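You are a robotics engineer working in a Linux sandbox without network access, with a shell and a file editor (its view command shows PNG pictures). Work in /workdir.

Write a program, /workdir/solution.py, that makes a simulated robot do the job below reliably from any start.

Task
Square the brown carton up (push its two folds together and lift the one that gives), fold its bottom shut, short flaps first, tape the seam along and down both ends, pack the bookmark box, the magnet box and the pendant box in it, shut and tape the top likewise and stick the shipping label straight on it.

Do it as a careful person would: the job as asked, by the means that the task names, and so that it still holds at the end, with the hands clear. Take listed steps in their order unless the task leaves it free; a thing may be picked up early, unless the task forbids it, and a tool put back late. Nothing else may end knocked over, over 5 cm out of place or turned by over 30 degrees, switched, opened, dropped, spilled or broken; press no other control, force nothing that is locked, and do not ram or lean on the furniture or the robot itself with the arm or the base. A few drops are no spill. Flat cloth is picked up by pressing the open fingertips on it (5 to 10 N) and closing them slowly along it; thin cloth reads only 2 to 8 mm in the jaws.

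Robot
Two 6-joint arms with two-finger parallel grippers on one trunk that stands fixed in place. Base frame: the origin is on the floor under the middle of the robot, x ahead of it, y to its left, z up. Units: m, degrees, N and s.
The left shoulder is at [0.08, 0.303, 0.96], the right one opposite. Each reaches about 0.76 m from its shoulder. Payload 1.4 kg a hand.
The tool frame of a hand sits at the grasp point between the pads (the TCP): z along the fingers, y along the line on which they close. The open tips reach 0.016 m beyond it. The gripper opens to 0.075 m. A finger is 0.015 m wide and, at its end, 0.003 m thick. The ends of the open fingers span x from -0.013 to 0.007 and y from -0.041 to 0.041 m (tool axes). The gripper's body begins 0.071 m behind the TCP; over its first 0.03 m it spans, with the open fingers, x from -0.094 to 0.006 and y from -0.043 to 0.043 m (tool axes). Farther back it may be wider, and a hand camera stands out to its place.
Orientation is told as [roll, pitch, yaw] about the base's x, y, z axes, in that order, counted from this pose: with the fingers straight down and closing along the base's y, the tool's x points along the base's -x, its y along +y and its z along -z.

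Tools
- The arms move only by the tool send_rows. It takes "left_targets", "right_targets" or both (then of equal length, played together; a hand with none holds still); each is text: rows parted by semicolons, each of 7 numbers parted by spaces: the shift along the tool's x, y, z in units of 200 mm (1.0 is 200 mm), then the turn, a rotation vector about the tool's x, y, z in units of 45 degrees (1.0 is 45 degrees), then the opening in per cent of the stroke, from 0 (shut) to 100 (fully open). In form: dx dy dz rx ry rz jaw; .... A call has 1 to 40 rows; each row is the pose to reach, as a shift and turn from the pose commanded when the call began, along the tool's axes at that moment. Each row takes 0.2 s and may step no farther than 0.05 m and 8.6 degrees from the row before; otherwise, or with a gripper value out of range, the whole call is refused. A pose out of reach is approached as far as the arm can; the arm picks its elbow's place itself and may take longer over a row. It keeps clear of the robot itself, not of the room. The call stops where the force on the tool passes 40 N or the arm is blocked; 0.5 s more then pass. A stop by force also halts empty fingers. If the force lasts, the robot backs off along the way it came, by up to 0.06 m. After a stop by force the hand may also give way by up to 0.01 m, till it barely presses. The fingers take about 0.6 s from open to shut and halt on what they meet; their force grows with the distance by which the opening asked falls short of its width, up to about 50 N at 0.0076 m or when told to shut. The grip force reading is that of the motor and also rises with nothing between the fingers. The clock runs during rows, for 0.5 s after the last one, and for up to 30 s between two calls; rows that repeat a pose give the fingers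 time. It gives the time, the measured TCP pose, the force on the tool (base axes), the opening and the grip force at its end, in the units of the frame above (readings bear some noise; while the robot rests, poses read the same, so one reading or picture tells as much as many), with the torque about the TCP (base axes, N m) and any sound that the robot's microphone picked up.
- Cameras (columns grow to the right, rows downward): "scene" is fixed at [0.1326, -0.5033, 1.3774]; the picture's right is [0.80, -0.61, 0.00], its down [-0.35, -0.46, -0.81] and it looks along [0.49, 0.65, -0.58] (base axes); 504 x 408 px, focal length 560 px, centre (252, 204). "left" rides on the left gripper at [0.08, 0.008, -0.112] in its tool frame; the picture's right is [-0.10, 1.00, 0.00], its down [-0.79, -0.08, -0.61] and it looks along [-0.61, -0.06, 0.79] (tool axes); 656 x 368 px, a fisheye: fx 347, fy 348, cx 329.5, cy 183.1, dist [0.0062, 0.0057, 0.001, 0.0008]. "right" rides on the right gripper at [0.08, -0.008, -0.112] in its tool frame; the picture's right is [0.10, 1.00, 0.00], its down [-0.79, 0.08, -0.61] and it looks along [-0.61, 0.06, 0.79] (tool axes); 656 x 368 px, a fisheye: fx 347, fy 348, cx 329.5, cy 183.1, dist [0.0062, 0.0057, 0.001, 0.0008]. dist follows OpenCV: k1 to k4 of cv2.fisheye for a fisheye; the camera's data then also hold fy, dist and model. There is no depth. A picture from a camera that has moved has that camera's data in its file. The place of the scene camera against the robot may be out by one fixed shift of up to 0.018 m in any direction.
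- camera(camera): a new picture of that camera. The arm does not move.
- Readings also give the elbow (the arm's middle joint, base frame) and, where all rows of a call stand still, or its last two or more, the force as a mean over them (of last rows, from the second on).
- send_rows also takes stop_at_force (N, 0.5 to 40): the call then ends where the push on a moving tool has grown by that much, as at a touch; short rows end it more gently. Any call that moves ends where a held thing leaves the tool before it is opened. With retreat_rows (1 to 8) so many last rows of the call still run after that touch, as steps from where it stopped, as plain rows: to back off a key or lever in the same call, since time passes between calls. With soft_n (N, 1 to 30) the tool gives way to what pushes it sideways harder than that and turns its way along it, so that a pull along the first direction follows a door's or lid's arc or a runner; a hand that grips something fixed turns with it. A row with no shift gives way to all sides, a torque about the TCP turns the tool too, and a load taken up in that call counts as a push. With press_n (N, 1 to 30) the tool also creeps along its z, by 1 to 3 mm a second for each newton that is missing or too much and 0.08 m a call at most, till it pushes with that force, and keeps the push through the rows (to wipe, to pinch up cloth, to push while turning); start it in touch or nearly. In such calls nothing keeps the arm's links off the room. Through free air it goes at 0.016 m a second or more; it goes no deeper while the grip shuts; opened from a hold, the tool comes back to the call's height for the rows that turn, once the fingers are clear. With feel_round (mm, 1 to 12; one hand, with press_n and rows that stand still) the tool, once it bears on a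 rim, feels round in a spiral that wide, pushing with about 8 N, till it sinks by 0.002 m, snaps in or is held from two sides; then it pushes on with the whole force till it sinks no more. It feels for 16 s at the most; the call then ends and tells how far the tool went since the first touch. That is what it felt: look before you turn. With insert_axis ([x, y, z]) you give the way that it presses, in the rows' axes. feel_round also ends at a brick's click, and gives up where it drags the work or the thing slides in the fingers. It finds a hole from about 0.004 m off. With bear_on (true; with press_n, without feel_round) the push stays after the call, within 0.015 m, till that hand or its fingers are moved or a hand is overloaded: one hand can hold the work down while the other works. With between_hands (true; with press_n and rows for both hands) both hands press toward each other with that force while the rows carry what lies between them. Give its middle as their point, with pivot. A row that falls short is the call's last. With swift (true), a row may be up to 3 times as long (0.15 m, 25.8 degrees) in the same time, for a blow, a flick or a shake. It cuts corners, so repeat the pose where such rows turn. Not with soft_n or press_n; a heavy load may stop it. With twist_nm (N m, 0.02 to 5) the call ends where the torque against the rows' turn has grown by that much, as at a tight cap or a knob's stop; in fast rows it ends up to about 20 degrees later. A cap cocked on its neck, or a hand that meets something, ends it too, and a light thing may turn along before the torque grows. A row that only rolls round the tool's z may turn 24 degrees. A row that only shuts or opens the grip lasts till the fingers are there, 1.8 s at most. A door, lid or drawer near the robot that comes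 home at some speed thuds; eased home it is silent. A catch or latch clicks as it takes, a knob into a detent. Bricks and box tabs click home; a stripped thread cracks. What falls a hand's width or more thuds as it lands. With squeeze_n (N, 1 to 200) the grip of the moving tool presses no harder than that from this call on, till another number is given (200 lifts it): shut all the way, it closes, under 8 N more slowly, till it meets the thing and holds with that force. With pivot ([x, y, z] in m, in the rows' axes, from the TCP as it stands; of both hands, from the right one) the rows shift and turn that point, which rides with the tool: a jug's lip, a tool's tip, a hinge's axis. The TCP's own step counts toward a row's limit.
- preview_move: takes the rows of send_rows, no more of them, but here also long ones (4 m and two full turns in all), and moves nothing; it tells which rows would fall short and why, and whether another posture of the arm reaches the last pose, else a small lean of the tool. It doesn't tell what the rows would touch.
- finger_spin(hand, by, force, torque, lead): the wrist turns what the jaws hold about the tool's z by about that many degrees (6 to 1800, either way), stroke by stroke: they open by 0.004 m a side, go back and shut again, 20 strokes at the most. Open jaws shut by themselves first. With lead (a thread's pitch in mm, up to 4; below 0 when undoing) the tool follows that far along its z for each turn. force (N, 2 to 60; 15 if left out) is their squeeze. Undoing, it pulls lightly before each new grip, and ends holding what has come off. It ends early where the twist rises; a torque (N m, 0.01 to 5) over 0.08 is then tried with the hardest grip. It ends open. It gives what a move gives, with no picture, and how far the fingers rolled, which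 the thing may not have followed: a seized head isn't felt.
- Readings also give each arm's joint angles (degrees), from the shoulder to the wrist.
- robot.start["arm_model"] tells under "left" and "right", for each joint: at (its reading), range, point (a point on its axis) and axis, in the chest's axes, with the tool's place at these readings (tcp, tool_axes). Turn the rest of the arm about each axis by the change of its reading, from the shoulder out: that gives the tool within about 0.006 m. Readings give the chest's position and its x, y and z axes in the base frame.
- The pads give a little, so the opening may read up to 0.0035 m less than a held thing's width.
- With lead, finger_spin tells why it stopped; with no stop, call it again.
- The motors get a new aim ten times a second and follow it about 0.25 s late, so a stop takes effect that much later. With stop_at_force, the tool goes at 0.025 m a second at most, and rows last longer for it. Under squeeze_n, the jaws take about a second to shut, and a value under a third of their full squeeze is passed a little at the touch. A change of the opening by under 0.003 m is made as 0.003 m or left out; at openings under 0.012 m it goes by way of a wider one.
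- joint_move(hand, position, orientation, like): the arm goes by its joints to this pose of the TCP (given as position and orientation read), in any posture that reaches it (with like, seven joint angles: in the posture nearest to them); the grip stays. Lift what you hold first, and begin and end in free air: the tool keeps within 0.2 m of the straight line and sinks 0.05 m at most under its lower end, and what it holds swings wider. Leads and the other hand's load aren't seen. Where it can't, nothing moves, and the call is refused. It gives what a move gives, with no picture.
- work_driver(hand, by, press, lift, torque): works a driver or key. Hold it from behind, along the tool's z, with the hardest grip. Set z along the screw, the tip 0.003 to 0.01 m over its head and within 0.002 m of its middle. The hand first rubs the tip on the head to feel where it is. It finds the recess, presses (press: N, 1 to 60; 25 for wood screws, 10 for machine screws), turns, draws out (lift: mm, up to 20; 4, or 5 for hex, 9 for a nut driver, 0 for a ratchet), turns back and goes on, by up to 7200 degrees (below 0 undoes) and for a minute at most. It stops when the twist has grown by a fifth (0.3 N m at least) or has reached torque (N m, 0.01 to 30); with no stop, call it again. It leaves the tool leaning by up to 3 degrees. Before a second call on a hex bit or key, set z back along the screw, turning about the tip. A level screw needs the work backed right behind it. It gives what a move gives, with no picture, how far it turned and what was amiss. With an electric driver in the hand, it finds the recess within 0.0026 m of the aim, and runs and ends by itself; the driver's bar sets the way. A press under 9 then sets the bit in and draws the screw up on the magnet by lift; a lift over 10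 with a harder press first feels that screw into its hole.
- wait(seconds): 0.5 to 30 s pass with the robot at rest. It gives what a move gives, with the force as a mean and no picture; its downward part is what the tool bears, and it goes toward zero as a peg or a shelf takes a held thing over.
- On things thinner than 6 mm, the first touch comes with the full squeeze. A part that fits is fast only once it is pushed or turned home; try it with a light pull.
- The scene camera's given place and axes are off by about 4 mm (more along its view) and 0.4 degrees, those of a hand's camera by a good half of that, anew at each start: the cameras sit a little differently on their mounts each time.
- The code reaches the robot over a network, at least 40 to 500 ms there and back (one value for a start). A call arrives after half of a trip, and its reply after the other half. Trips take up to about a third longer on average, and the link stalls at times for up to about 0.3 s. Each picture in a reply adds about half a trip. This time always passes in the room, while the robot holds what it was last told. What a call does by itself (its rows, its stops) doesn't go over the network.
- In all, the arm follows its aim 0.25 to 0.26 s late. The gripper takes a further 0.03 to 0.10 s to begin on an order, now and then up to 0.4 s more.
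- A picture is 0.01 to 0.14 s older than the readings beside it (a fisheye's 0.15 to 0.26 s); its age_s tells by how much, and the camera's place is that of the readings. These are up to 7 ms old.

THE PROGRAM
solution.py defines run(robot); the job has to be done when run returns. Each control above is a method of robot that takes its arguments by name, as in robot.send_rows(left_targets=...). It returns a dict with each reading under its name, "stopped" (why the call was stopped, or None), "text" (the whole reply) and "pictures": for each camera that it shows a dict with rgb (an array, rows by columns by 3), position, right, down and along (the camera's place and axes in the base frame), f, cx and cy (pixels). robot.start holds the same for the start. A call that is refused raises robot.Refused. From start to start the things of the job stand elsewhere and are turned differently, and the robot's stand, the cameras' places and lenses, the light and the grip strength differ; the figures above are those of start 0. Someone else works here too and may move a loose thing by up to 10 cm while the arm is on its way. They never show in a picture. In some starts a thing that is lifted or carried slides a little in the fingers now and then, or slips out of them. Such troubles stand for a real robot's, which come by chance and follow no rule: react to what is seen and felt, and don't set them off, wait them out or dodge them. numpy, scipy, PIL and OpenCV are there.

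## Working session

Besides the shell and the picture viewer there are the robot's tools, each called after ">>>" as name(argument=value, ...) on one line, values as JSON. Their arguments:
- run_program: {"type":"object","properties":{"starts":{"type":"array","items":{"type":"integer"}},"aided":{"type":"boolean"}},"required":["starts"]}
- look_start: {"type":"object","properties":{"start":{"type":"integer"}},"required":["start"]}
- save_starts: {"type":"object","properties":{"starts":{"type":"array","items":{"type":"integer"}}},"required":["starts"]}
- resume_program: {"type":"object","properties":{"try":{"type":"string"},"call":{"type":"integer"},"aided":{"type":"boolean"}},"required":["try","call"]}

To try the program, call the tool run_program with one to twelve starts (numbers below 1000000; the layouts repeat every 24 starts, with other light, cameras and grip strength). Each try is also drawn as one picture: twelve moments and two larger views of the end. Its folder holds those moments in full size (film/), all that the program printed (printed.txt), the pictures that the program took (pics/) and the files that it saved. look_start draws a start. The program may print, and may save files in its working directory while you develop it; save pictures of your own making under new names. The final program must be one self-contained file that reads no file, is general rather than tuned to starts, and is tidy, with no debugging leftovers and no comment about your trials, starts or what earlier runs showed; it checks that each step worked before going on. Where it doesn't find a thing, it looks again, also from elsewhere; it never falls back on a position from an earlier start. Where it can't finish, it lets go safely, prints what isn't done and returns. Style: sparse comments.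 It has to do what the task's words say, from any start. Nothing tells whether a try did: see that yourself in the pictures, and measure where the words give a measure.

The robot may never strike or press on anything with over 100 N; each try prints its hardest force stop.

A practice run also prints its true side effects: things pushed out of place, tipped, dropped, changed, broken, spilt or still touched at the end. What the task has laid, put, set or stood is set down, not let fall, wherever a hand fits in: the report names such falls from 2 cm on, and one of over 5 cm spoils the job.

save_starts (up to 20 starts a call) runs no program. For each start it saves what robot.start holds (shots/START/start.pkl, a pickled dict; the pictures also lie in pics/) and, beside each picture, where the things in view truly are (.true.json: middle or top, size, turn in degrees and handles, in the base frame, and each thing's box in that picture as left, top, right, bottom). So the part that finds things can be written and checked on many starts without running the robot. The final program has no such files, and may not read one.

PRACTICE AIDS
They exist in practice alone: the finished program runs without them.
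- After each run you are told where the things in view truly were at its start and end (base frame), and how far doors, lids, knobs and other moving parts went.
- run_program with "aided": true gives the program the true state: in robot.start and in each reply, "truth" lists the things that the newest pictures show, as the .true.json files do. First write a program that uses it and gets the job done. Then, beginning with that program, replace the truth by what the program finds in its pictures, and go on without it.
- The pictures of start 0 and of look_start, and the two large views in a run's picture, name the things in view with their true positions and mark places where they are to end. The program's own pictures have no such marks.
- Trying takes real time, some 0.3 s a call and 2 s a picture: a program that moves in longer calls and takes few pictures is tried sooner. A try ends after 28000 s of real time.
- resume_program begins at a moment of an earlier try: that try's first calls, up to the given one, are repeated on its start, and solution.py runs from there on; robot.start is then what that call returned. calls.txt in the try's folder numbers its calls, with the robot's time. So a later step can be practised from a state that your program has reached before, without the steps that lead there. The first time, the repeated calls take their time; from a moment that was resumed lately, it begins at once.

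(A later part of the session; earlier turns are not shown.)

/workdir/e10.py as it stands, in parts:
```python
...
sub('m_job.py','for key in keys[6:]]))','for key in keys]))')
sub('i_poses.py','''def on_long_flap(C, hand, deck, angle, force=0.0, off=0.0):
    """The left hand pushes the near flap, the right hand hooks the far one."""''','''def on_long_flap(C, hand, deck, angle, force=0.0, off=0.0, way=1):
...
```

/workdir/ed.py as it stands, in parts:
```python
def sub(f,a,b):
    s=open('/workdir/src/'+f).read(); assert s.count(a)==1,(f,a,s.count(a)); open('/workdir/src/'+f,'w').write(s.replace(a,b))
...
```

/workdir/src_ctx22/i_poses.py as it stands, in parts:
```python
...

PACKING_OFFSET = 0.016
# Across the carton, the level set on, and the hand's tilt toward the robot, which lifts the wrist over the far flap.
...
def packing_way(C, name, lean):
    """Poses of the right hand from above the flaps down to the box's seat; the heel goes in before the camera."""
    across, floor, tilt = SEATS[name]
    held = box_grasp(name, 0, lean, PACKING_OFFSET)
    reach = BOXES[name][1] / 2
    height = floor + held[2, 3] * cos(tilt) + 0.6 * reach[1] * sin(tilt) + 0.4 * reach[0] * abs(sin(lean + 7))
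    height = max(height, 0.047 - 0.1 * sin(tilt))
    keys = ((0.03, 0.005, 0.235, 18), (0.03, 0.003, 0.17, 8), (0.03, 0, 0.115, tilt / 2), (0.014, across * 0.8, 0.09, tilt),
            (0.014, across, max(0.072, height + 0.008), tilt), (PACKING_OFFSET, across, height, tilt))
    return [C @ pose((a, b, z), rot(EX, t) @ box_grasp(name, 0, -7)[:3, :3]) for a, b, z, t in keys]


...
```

View /workdir/v/m.png

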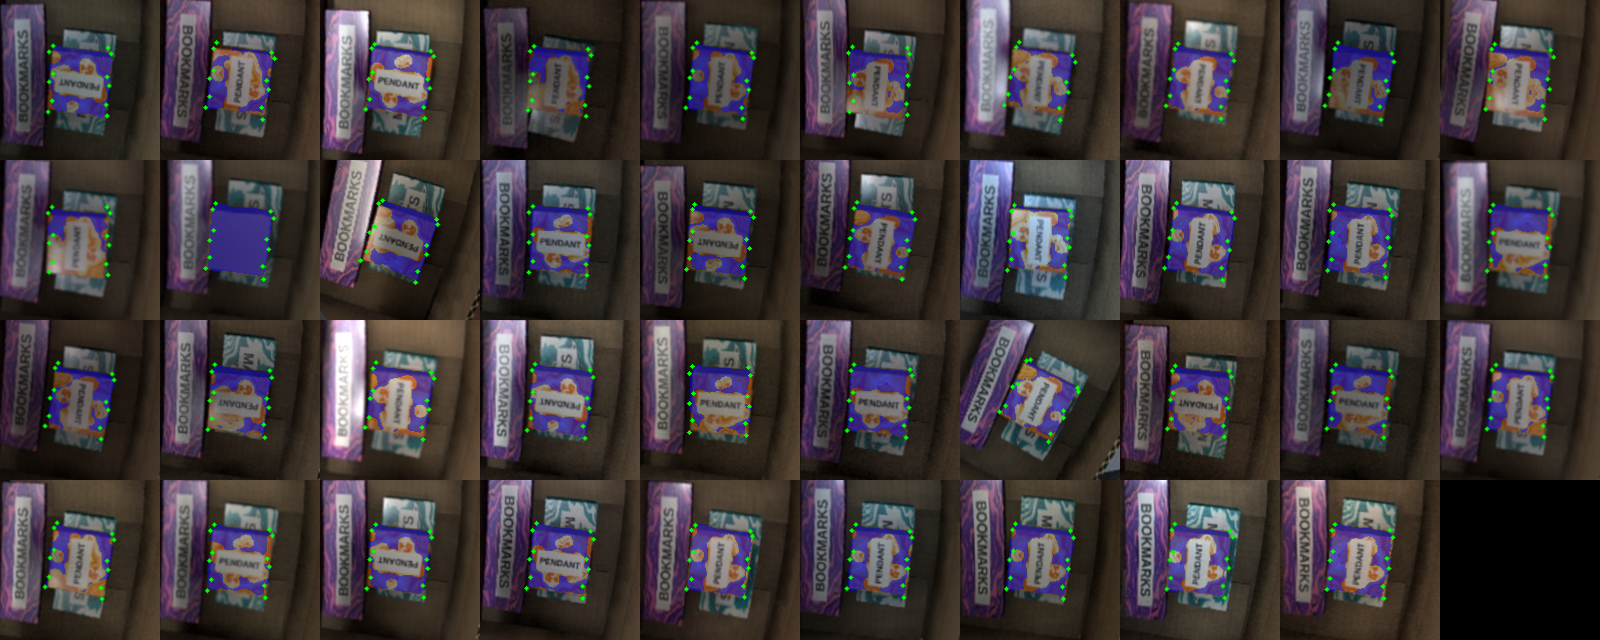

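```bash
cd /workdir && python3 - <<'E'
from ed import *
sub('i_poses.py','PACKING_OFFSET = 0.016','PACKING_OFFSET = 0.012')
sub('i_poses.py','(PACKING_OFFSET, across, height, tilt))','(0.016, across, height, tilt))')
E
for s in 1222 1150 1246; do X="travel off\| fit" W=200 T=16 ./sl.sh 116 $s 13; done; python3 pics.py 116_start1222 694 770 4 0.7
```

```text
-- 13 sticking the label on 11:13:34
 pitches [[20, 20, 20, 20, 20], [20, 20, 20, 20, 20]]
[#703 1411s] squeezed | l p=[ 0.441 -0.106 0.843] e=[ 0. 11. -9.] F=[-0.6 5.7 1.3] o=0.0 | r p=[ 0.426 -0.348 0.839] e=[ 2. -12. -6.] F=[ 1.3 -7.3 -0.4] o=0.0
[#719 1442s] drag | l p=[0.263 0.069 1.033] e=[ 1. 1. -2.] F=[ 0.2 0.7 -0.6] o=0.0 | r p=[ 0.595 -0.356 0.823] e=[ 17. -11. 23.] F=[-0.7 -1.4 8.4] o=0.0
 feeder (616 -350 -47) (556 -310 -47) (615 -349 -47) (342 -325 -100)
 pitches [[20, 20, 20, 20, 20], [20, 20, 16, 16, 16]]
[#732 1466s] squeezed | l p=[ 0.361 -0.206 0.844] e=[ 0. 12. -9.] F=[0.6 5.9 0.2] o=0.0 | r p=[ 0.319 -0.444 0.84 ] e=[ 1. -14. -7.] F=[ 0.1 -7. -1.4] o=0.0
[#748 1496s] drag | l p=[0.26 0.068 1.032] e=[-2. 0. -3.] F=[ 1.8 -2.1 1.2] o=0.0 | r p=[ 0.594 -0.355 0.824] e=[ 16. -11. 21.] F=[ 2.7 -1. 9.5] o=0.0
 feeder (615 -349 -47) (555 -309 -47) (615 -350 -47) (334 -374 -99)
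[#757 1513s] drag | l p=[0.26 0.068 1.032] e=[-2. 1. -3.] F=[ 1.8 -1.8 1.8] o=0.0 | r p=[ 0.594 -0.355 0.823] e=[ 16. -10. 21.] F=[2.1 0.1 9. ] o=0.0
 feeder (615 -350 -47) (555 -310 -47) (615 -350 -47) (334 -374 -99)
[#766 1530s] drag | l p=[0.26 0.068 1.032] e=[-2. 1. -3.] F=[ 1. -1.2 2. ] o=0.0 | r p=[ 0.594 -0.355 0.823] e=[ 16. -11. 21.] F=[ 1. -1.1 7.7] o=0.0
 feeder (615 -350 -47) (555 -310 -47) (615 -350 -47) (334 -374 -99)
 Failed the label cannot be taken None [ 0.293 -0.504 1.034]
[#809 1600s] drag | l p=[0.261 0.066 1.034] e=[-1. -2. -1.] F=[ 0.4 -1.1 1. ] o=0.0 | r p=[ 0.606 -0.352 0.823] e=[ 16. -11. 22.] F=[ 1.5 -1.1 7.3] o=0.0
 feeder (607 -346 -47) (567 -306 -47) (615 -350 -47) (335 -374 -99)
-- 13 sticking the label on 11:17:19
 pitches [[20, 20, 16, 16, 16], [20, 20, 20, 20, 20]]
[#808 1555s] squeezed | l p=[ 0.444 -0.106 0.847] e=[ 1. 9. -5.] F=[-2.9 5. 0.2] o=0.0 | r p=[ 0.439 -0.344 0.837] e=[ 4. -9. -8.] F=[ 0.6 -4.9 -0.2] o=0.0
[#824 1586s] drag | l p=[0.261 0.069 1.033] e=[-1. 1. -2.] F=[ 1.4 -0.8 0.6] o=0.0 | r p=[ 0.612 -0.351 0.823] e=[ 17. -10. 21.] F=[-0.4 -2.6 6.7] o=0.0
 feeder (613 -347 -47) (573 -307 -47) (616 -348 -47) (326 -345 -81)
 pitches [[16, 16, 20, 20, 20], [20, 20, 20, 20, 20]]
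[#837 1609s] squeezed | l p=[ 0.311 -0.227 0.844] e=[ -2. 15. -14.] F=[ 0.4 4.9 -0.2] o=0.0 | r p=[ 0.345 -0.466 0.836] e=[ 6. -15. -13.] F=[-0.5 -3.6 -1.2] o=0.0
[#853 1637s] drag | l p=[0.261 0.066 1.034] e=[-1. -2. -1.] F=[ 0.4 -1.1 2.3] o=0.0 | r p=[ 0.636 -0.336 0.823] e=[ 17. -14. 21.] F=[-1.2 -3.6 7. ] o=0.0
 feeder (616 -348 -47) (596 -288 -47) (617 -347 -47) (321 -348 -89)
[#862 1652s] drag | l p=[0.261 0.066 1.034] e=[-1. -2. -1.] F=[ 1.2 -0.8 2. ] o=0.0 | r p=[ 0.635 -0.334 0.824] e=[ 16. -12. 21.] F=[ 4.1 -1.4 8.8] o=0.0
 feeder (617 -347 -47) (597 -287 -47) (617 -348 -47) (321 -348 -89)
[#871 1669s] drag | l p=[0.261 0.066 1.033] e=[-1. -2. -1.] F=[ 1.8 -1.6 -0.8] o=0.0 | r p=[ 0.595 -0.351 0.824] e=[16. -9. 20.] F=[ 0.5 -1.6 6.9] o=0.0
 feeder (617 -348 -47) (557 -308 -47) (615 -346 -47) (321 -348 -89)
 Failed the label cannot be taken None [ 0.291 -0.5 1.032]
 pitches [[20, 20, 20, 20, 20], [20, 20, 20, 20, 20]]
[#917 1736s] squeezed | l p=[ 0.322 -0.227 0.845] e=[ 0. 14. -13.] F=[-0.6 6.7 0.9] o=0.0 | r p=[ 0.325 -0.468 0.837] e=[ 5. -14. -11.] F=[-1. -3.4 -2.2] o=0.0
-- 13 sticking the label on 11:16:39
 pitches [[20, 20, 20, 20, 20], [20, 20, 20, 20, 20]]
[#700 1571s] squeezed | l p=[ 0.445 -0.108 0.844] e=[-0. 11. -8.] F=[-1. 4.5 2. ] o=0.0 | r p=[ 0.442 -0.351 0.842] e=[ 5. -13. -4.] F=[ 1.2 -5.9 0.3] o=0.0
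[#716 1606s] drag | l p=[0.263 0.066 1.035] e=[ 1. -2. 1.] F=[ 1.5 -1.6 1.3] o=0.0 | r p=[ 0.616 -0.356 0.827] e=[ 20. -14. 26.] F=[ 4.3 -1.6 8.1] o=0.0
 feeder (614 -347 -47) (574 -307 -47) (616 -348 -47) (340 -369 -89)
OUT OF REACH right [ 2. 71. 28. 51. 119. -49.]
[#725 1624s] drag | l p=[0.263 0.066 1.035] e=[ 1. -2. 1.] F=[ 0.6 -0.7 -0.1] o=0.0 | r p=[ 0.633 -0.336 0.828] e=[ 14. -14. 23.] F=[-0.9 -2.3 5.9] o=0.0
 feeder (616 -348 -47) (596 -288 -47) (617 -347 -47) (340 -369 -89)
[#734 1646s] drag | l p=[0.263 0.066 1.035] e=[ 1. -2. 1.] F=[ 1. -1. 0.3] o=0.0 | r p=[ 0.631 -0.338 0.825] e=[ 30. -11. 30.] F=[ 1.3 -1.3 5.8] o=0.0
 feeder (617 -347 -47) (597 -287 -47) (616 -346 -46) (340 -369 -89)
OUT OF REACH right [ 2. 71. 29. 51. 119. -49.]
[#746 1674s] drag | l p=[0.263 0.066 1.035] e=[ 1. -2. 1.] F=[ 0.4 -0.7 0.3] o=0.0 | r p=[ 0.636 -0.335 0.828] e=[ 16. -14. 25.] F=[ 4.2 -2.9 6.1] o=0.0
 feeder (616 -346 -46) (596 -286 -46) (617 -348 -47) (340 -369 -89)
 Failed the label cannot be taken None [ 0.292 -0.503 1.037]
 pitches [[20, 20, 20, 20, 20], [20, 20, 20, 20, 20]]
[#792 1754s] squeezed | l p=[ 0.342 -0.247 0.845] e=[ 1. 14. -12.] F=[0. 7.1 0.4] o=0.0 | r p=[ 0.344 -0.49 0.84 ] e=[ 5. -17. -8.] F=[ 1.5 -7.2 0.8] o=0.0
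694=739_scene 697=742_left 700=745_right 710=755_left 713=758_right 717=762_right 723=768_right 726=771_left 729=774_right 739=785_left 742=788_right 746=792_right 752=798_right 755=801_right 761=807_right 764=810_right 770=816_right
```

View /workdir/v/m.png

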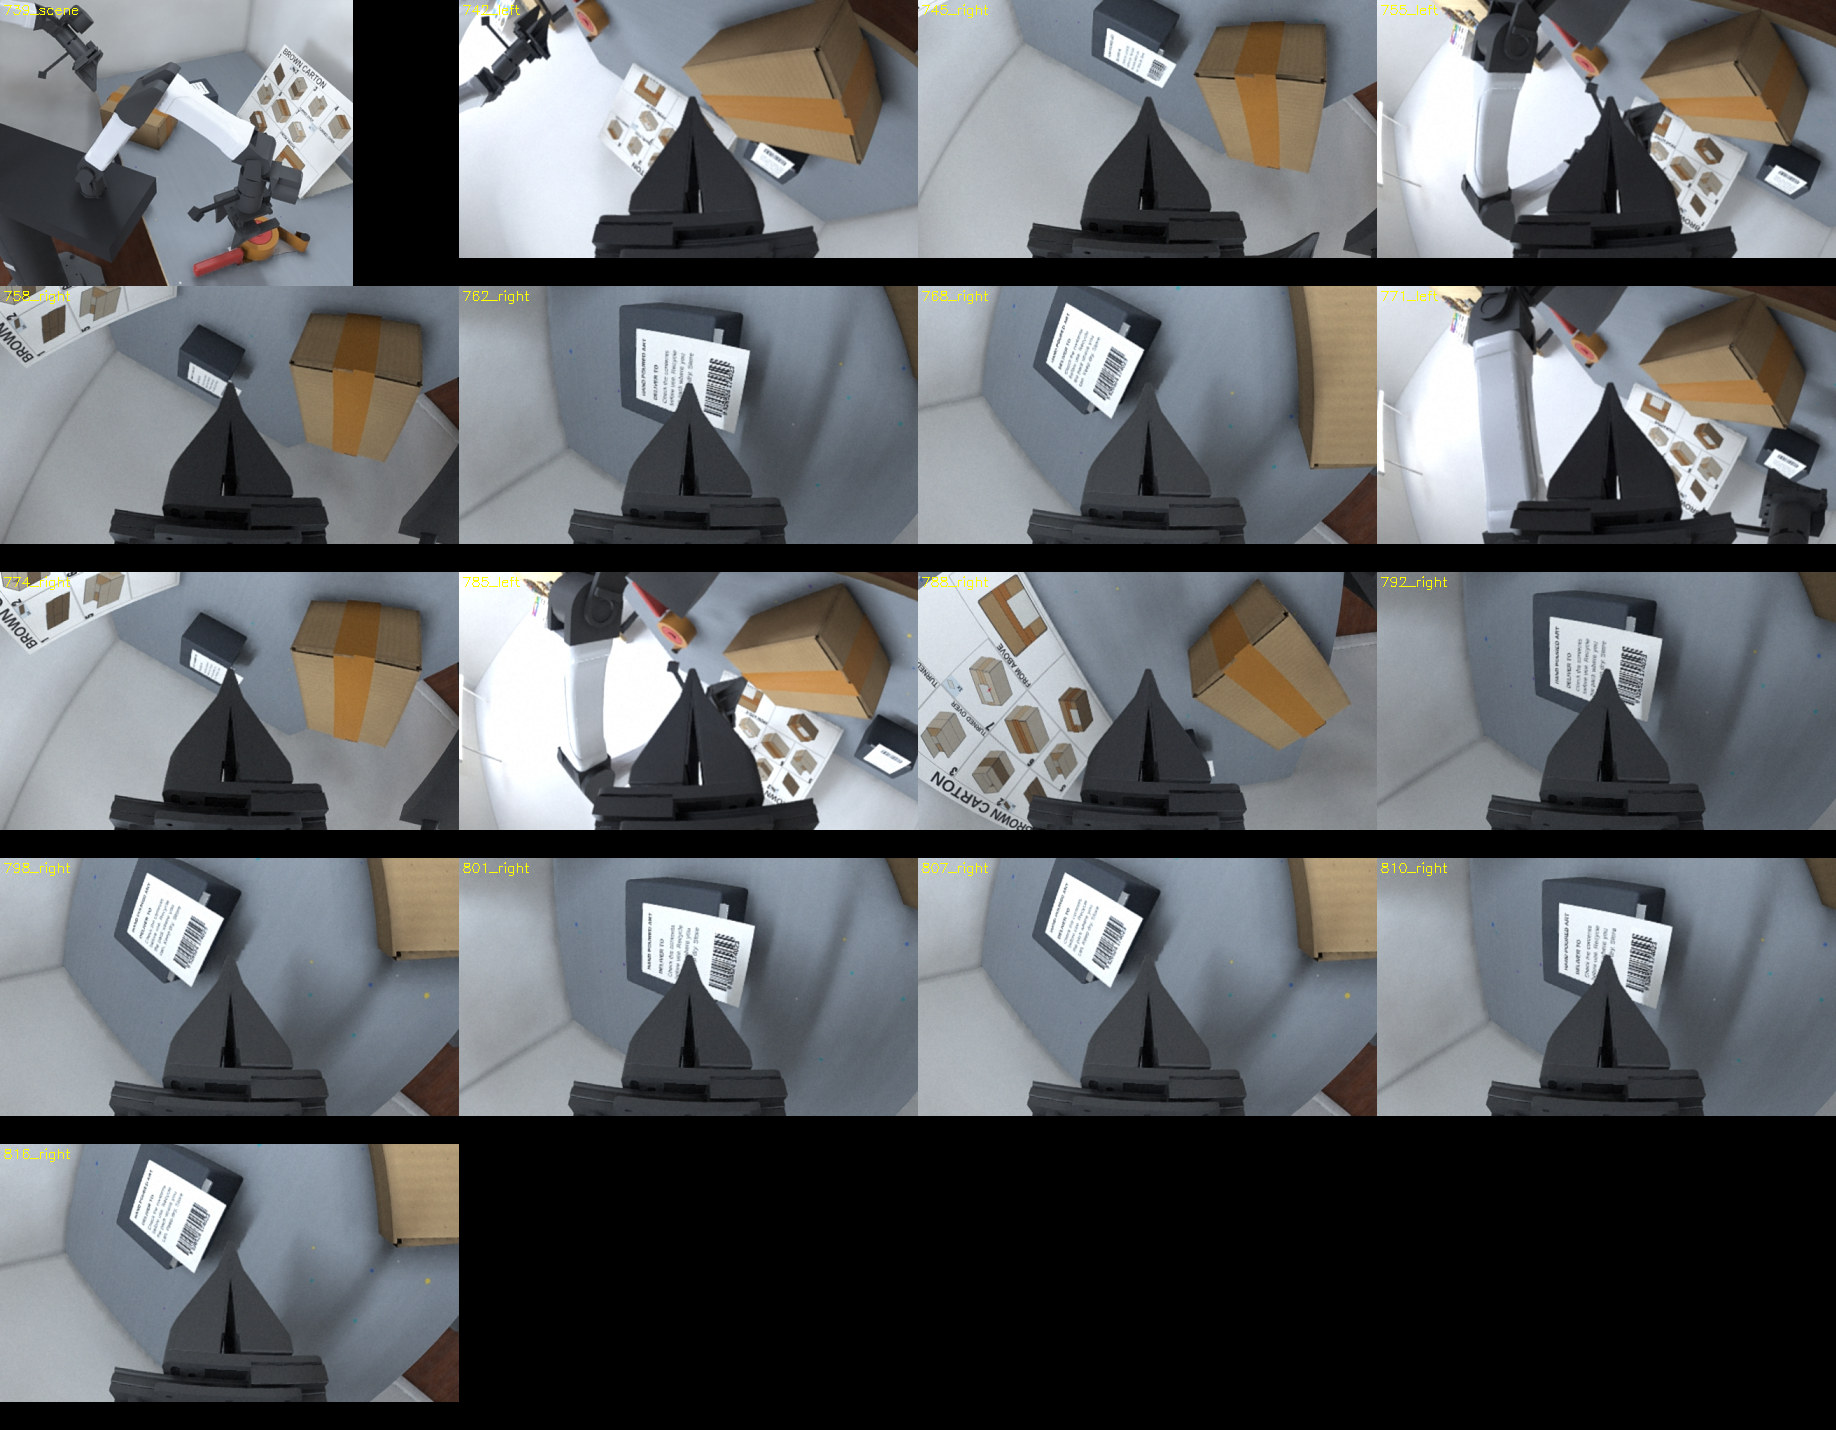

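```bash
cd /workdir && wc -l src/* && sed -n 440,640p src/m_job.py
```

```text
   119 src/a_base.py
    89 src/b_arm.py
    84 src/c_cam.py
   150 src/d_rig.py
   114 src/e_space.py
   138 src/f_fit.py
   304 src/g_things.py
    97 src/h_calib.py
   236 src/i_poses.py
   275 src/j_place.py
   256 src/k_boxes.py
   317 src/l_gun.py
   667 src/m_job.py
  2846 total
        stop = self.rig.move(right=inside, speed=0.05, options={"stop_at_force": 9})
        st(self.rig, "feel", ["right"])  # DEBUG
        went_in = not stop and self.rig.at["right"][2, 3] < inside[2, 3] + 0.015
        self.rig.move(right=above)
        return went_in

    def recognise(self, *forms):
        """Tell from its outline and its tape which way up the carton stands near its station."""
        half = np.max([form.half for form in forms], 0) + (0.012, 0.03, 0.005)

        def guess(form):
            fits = [find_carton(view, form, near) for view in views]
            # Bottom up and upright have one outline; bottom up has to show its tape.
            merit = 10 * math.log(outline_cover(views, form, near)) - 0.25 * (form is UPTURNED)
            for view, (C, _, share) in zip(views, fits):
                merit += share + (0.5 * tape_share(view, C, *tail_line(form, view.name), 1.14) if form in TAILS else 0)
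            print("   merit", round(merit, 2))  # DEBUG
            return merit, blend(fits[0][0], fits[1][0], 0.5), form

        found = self.station
        for _ in range(2):
            self.carton = near = found
            self.form, self.bulk = forms[0], ((0, 0, half[2]), half)
            views = [self.view_carton(h, lambda views: views[-1]) for h in ("right", "left")]
            _, found, form = highest(map(guess, forms))
            if gap(near, found)[0] < 0.04:
                break
        self.set_carton(found, form)
        report(self)  # DEBUG

    def label_grasp(self, label, C=None):
        """How the left hand can peel the label off, and lay it on a carton at C, and with how much room."""
        blocks = self.blocks("label", "carton") + ([] if C is None else [Block(up(C, SHUT.half[2]), SHUT.half + 0.003)])

        def score(grasp):
            return min(self.slack("left", peeling(label, *grasp), blocks, LABEL_JAW),
                       1.0 if C is None else self.slack("left", laying(C, *grasp[:2]), self.blocks("carton")))

        return first_good([(side, twist, pitch, roll) for twist in (0, -12, 12, -24, 24) for side in (-1, 1)
                           for pitch, roll in ((30, 0), (30, 8), (30, -8), (24, 0))], score, 0.01)

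    def locate_label(self, hand, near):
        """Tells whether the label is where it was."""
        old = self.label
        self.label = self.seek(lambda views: find_label(views, old[:3, 3]), "label", hand, apply(old, (0, 0, FEEDER_TOP)),
                               distances=(0.2, 0.26), near=up(near, 0.06))
        return gap(old, self.label)[0] < 0.025

    def take_label(self):
        """Peel the label off its feeder; returns the poses for laying it."""
        rig, first = self.rig, None
        for _ in range(5):
            still = self.locate_label("left", peeling(self.label, *self.label_grasp(self.label, self.carton)[0])[2])
            grasp, value = self.label_grasp(self.label, self.carton)
            if not still or value < -0.004:
                continue
            self.travel("left", peeling(self.label, *grasp)[0], jaw=LABEL_JAW)
            close = fit_label([self.snapshot("left")], self.label)
            print("   label", grasp, value, None if close is None else (inv(self.label) @ close)[:3, 3])  # DEBUG
            if close is None or gap(close, self.label)[0] > 0.02:
                continue
            # A label that is part way out droops, and is gripped deeper.
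            first = close if first is None else first
            way = peeling(close @ pose(EX * np.clip((inv(close) @ first)[0, 3] / 2, 0, 0.02)), *grasp)
            rig.move(left=way[1:3], speed=0.04, hold=2)
            rig.play({"left": [(way[2], max(0.0, LABEL_JAW - 0.004 * k)) for k in range(1, 14)]}, squeeze_n=200)
            st(rig, "shut", ["left"]); self.snapshot("left")  # DEBUG
            rig.move(left=way[3:], speed=0.04)
            if fit_label([self.snapshot("left")], close, (12, 8, 5, 3)) is None:
                return laying(self.carton, *grasp[:2])
        raise Failed("the label cannot be taken")

    def lay_label(self):
        rig, C, way = self.rig, self.carton, self.take_label()

        def ease(pitch):
            return self.slack("right", [dabbing(C, pitch, x, -0.02, z) for x, z in ((-0.04, 0.07), (0.14, 0.07), (0.042, 0))], BODY)

        def dabs(*keys):
            return [dabbing(C, pitch, *key) for key in keys]

        pitch = first_good((8, 16, 24, 0, -8, -16), ease, 0.008)[0]
        self.travel("right", dabbing(C, pitch, 0.14, 0, 0.07), jaw=0.0)
        self.load["left"] = np.array([(x, 0, z, 0.025) for x in (-0.02, 0.02) for z in (0.03, 0.07, 0.1)])
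        self.travel("left", way[0])
        self.load["left"] = None
        rig.move(left=way[1:4], speed=0.03, hold=2)
        rig.move(right=dabs((0.03, 0, 0.025), (0.03, 0, 0.003), (0.03, 0, 0, 5)), speed=0.05, hold=2)
        rig.release("left", 0.008)
        rig.move(left=way[4:], speed=0.04)
        self.rest("left")
        spots = ((0, 0), (-0.04, 0.02), (-0.04, -0.02), (0, -0.02), (0.042, -0.02), (0.042, 0.02), (0, 0.02))
        keys = [(*spot, *press) for spot in spots for press in ((0.008, 0), (0, 6), (0, 6), (0.008, 0))]
        rig.move(right=dabs((0.03, 0, 0.01), *keys, (0.08, 0, 0.06)), speed=0.05)

    def label_place(self, label):
        """Where the carton leaves the left hand room for a label at this pose."""
        blocks = self.blocks("carton")
        rim = np.array([(x, y, 0.03, 0.001) for x in np.linspace(-HALF_L, HALF_L, 9) for y in np.linspace(-HALF_W, HALF_W, 7)])

        def score(C):
            there, need = placed(C, rim), 1.0
            if C is not self.carton:
                hands = [max(self.slack(h, [on_end(C, h, 0, 0.085, pitch, off=0.03)], blocks) for pitch in (20, 4)) for h in HANDS]
                need = min(beside(there, blocks), apart(there, placed(label, FEEDER_BALLS)), self.on_table(there) + 0.025, *hands)
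            return min(need, self.label_grasp(label, C)[1]) if need > 0 else -0.5

        moves = itertools.product((0, 0.03, -0.03), (0, -0.04, -0.08, -0.11, -0.14, -0.17), range(-30, 31, 10))
        places = [shifted(self.station @ flat_pose(0, 0, turn, 0), self.edge[:3, :2] @ shift)
                  for *shift, turn in sorted(moves, key=lambda m: math.hypot(m[0], m[1], m[2] * 0.003))]
        return first_good([self.carton] + places, score, 0.012)[0]

    def reach_label(self):
        """Shift the carton, and draw the label's feeder in if it stands too far away."""
        def near_enough(label, spare=0.015):
            return self.label_grasp(label @ pose(EX * spare))[1] > 0.002

        for _ in range(4):
            old, plan = self.label, None
            if not near_enough(old, 0):
                plan = self.drag_plan(old, FEEDER_BACK, FEEDER_BALLS, self.blocks("label", "carton"), near_enough)
            place = self.label_place(plan[2] if plan else old)
            if place is not self.carton:
                self.station = place
                self.settle()
            if plan is None:
                return
            hand, press, goal = plan
            self.rest(other(hand))
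            if self.locate_label(hand, old @ press):
                self.feeder_home = self.feeder_home or (self.label, {hand: press})
                self.drag(self.label, goal, {hand: press}, 11)
                self.label = goal
                self.locate_label(hand, goal @ press)
                print("   feeder", err(old, None), err(goal, None), err(self.label, None), err(self.carton, None))  # DEBUG

    def stick_label(self):
        for _ in range(3):
            self.reach_label()
            self.rest("right")
            self.measure("left")
            self.lay_label()
            middle, views = apply(self.carton, LABEL_PLACE), []
            for _ in range(2):
                views += self.view_from("right", middle, elevations=(65, 90), avoid=views)
                if views and white_at(views[-1], middle):
                    return
        raise Failed("the label does not stay on the carton")

    def tidy_up(self):
        if self.feeder_home:
            self.drag(self.label, *self.feeder_home, 11)
            self.label, self.feeder_home = self.feeder_home[0], None
        self.rest("right", "left")

    def recover(self):
        """Find the thing that has slipped from the fingers."""
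        if self.carried:
            hand, name = self.carried[:2]
            self.lost = hand, name, self.rig.at[hand][:3, 3] * (1, 1, 0) + EZ * TABLE
            self.load[hand], self.carried = None, None
        hand, name, below = self.lost
        self.back_off()
        self.rest(other(hand))
        if name == "gun":
            self.gun = self.hunt(find_gun, "tape gun", below)
        elif not (self.form is OPEN and self.lies_inside(name)):
            self.boxes[name] = self.hunt(lambda views: find_box(views, name), name + " box", below)
        self.lost = None

    def regroup(self):
        self.let_go()
        if self.form is not None:
            self.measure(*HANDS)

    def attempt(self, step):
        """Do a step; after a slip or a failure, sort things out and take it up again."""
        remedy, slips = None, []
        while True:
            try:
                if remedy:
                    remedy()
                return step()
            except Failed as reason:
                print("  SLIPPED" if isinstance(reason, Slipped) else "  Failed", reason, self.carried and self.carried[1], self.rig.at["right"][:3, 3])  # DEBUG
                slips.append(isinstance(reason, Slipped) and self.carried is not None)
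                remedy = self.recover if slips[-1] or self.lost else self.regroup
                if len(slips) > 6 or slips.count(False) > 2 or self.station is None:
                    raise

    def let_go(self):
        self.back_off()
        if self.carried and self.carried[1] == "gun":
            self.put_gun(self.carried[2])
        elif self.carried:
            self.set_down(*self.carried)
        self.rest("right", "left")

    def steps(self):
        yield "finding the things", self.survey
        yield "making room", self.make_room
```

```bash
cd /workdir && tail -n 60 src/i_poses.py && grep -n "label\|LABEL\|feeder\|FEEDER" src/*.py | grep -v "^src/m_job" | cut -c1-200
```

```text
    return np.array([(x, y, r, r) for x in xs for y in ys])


def box_grasp(name, turn, lean, offset=0.0):
    """The hand in a box's frame; it leans toward its camera's side and grips that much off the middle."""
    tips = 0.008 if name == "bookmark" else 0.012
    height = tips + 0.016 * cos(lean) + max(0.008 * sin(lean), -0.013 * sin(lean))
    return flat_pose(0, 0, turn, 0) @ pose((offset, 0, height), aim(-EZ * cos(lean) - EX * sin(lean), EX))


def pressing(point, bearing, tilt, side):
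    """Shut fingers with the long edge of their tip on a level face."""
    ahead = vec(cos(bearing), sin(bearing), 0)
    return tip_at(point, aim(ahead * sin(tilt) - EZ * cos(tilt), side * np.cross(EZ, ahead)))


PACKING_OFFSET = 0.012
# Across the carton, the level set on, and the hand's tilt toward the robot, which lifts the wrist over the far flap.
SEATS = {"bookmark": (0.041, FLOOR, 18), "magnet": (-0.023, FLOOR, 0), "pendant": (-0.016, FLOOR + 0.032, 0)}


def packing_way(C, name, lean):
    """Poses of the right hand from above the flaps down to the box's seat; the heel goes in before the camera."""
    across, floor, tilt = SEATS[name]
    held = box_grasp(name, 0, lean, PACKING_OFFSET)
    reach = BOXES[name][1] / 2
    height = floor + held[2, 3] * cos(tilt) + 0.6 * reach[1] * sin(tilt) + 0.4 * reach[0] * abs(sin(lean + 7))
    height = max(height, 0.047 - 0.1 * sin(tilt))
    keys = ((0.03, 0.005, 0.235, 18), (0.03, 0.003, 0.17, 8), (0.03, 0, 0.115, tilt / 2), (0.014, across * 0.8, 0.09, tilt),
            (0.014, across, max(0.072, height + 0.008), tilt), (0.016, across, height, tilt))
    return [C @ pose((a, b, z), rot(EX, t) @ box_grasp(name, 0, -7)[:3, :3]) for a, b, z, t in keys]


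LABEL_PLACE, LABEL_JAW = vec(0, -0.029, SHUT.height), 0.036
FEEDER_BACK = vec(0.069, 0, FEEDER_TOP)
FEEDER_BALLS = np.array([(x, y, 0.04, 0.02) for x in np.linspace(-0.035, 0.066, 5) for y in (-0.039, 0, 0.039)])


def label_axes(side, twist, pitch, roll=0.0):
    """The hand with its camera on either side; it twists within the pads' plane, so that the label only bends across."""
    return aim(EX * cos(pitch) - EZ * sin(pitch), side * EY) @ rot(EY, twist) @ rot(EZ, roll)


def peeling(label, side, twist, pitch, roll):
    """The left hand's poses: before the label's free end, on it, and on the way out and up."""
    keys = ((0.047, 0.012), (0.03, 0), (0, 0), (0.032, 0.005), (0.06, 0.052), (0.06, 0.124))
    return [label @ tip_at((0.015 - LABEL_HALF[0] - out, 0, FEEDER_TOP + height),
                           label_axes(side, twist, pitch, roll * (0.3 + out / 0.08)), (0, 0, 0.016)) for out, height in keys]


def laying(C, side, twist):
    """Its poses as it lays the label on the near flap, and as it leaves."""
    keys = ((-0.045, 0.11), (-0.043, 0.067), (-0.05, 0.042), (-0.057, 0.015), (-0.09, 0.022), (-0.14, 0.07))
    return [C @ pose(LABEL_PLACE + (along, 0, height), label_axes(side, twist, 20)) for along, height in keys]


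def dabbing(C, pitch, along, across, height, force=0.0):
    """The shut right fingers over the label."""
    point = apply(C, LABEL_PLACE + (along, across, height))
    return pushing("right", tip_at(point, end_axes(C, "right", 25, pitch)), (-EZ * force, point))
src/g_things.py:6:LABEL_HALF, FEEDER_TOP = vec(0.057, 0.038), 0.075
src/g_things.py:190:def find_label(views, near=None, spread=0.14):
src/g_things.py:191:    """The label's pose on the table below it; x runs from its free end into the feeder."""
src/g_things.py:193:        shape = rectangle(x, y, LABEL_HALF, 0.014)
src/g_things.py:196:    T, score = search(views, "white", TABLE + FEEDER_TOP, stencil, 0.095, np.arange(-100, 101, 5), near, spread)
src/g_things.py:197:    return fit_label(sharpest(views, T[:3, 3] + EZ * FEEDER_TOP), T, (12, 8, 5, 3)) if score > 0.4 else None
src/g_things.py:200:def fit_label(views, T, reaches=(30, 20, 10, 6, 3)):
src/g_things.py:201:    (a, b), z = LABEL_HALF, FEEDER_TOP
src/g_things.py:209:    """Whether label paper shows round this point."""
src/i_poses.py:210:LABEL_PLACE, LABEL_JAW = vec(0, -0.029, SHUT.height), 0.036
src/i_poses.py:211:FEEDER_BACK = vec(0.069, 0, FEEDER_TOP)
src/i_poses.py:212:FEEDER_BALLS = np.array([(x, y, 0.04, 0.02) for x in np.linspace(-0.035, 0.066, 5) for y in (-0.039, 0, 0.039)])
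src/i_poses.py:215:def label_axes(side, twist, pitch, roll=0.0):
src/i_poses.py:216:    """The hand with its camera on either side; it twists within the pads' plane, so that the label only bends across."""
src/i_poses.py:220:def peeling(label, side, twist, pitch, roll):
src/i_poses.py:221:    """The left hand's poses: before the label's free end, on it, and on the way out and up."""
src/i_poses.py:223:    return [label @ tip_at((0.015 - LABEL_HALF[0] - out, 0, FEEDER_TOP + height),
src/i_poses.py:224:                           label_axes(side, twist, pitch, roll * (0.3 + out / 0.08)), (0, 0, 0.016)) for out, height in keys]
src/i_poses.py:228:    """Its poses as it lays the label on the near flap, and as it leaves."""
src/i_poses.py:230:    return [C @ pose(LABEL_PLACE + (along, 0, height), label_axes(side, twist, 20)) for along, height in keys]
src/i_poses.py:234:    """The shut right fingers over the label."""
src/i_poses.py:235:    point = apply(C, LABEL_PLACE + (along, across, height))
src/j_place.py:47:        self.boxes, self.gun, self.label, self.carton = {}, None, None, None
src/j_place.py:51:        self.gun_home = self.gun_turned = self.feeder_home = self.bending = self.lost = None
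src/j_place.py:73:        if self.label is not None and "label" not in skip:
src/j_place.py:74:            out += [lying(self.label @ pose((0.026, 0, 0)), (0.12, 0.118, FEEDER_TOP)), Block(up(self.label, FEEDER_TOP), (*LABEL_HALF, 0))]
src/j_place.py:239:        clutter = [Block(pose((0.8, 0, TABLE)), (0.6, 1.0, FEEDER_TOP))]
src/j_place.py:263:        self.label = self.hunt(find_label, "label", left + self.edge[:3, 0] * 0.1, views, clutter)
src/j_place.py:271:        middle = (self.gun[:3, 3] + self.label[:3, 3] + apply(self.carton, FLAT_BULK[0])) / 3
src/j_place.py:273:        leftmost = max(map(self.leftward, corners + [apply(self.label, (0, 0.06, 0))]))
```

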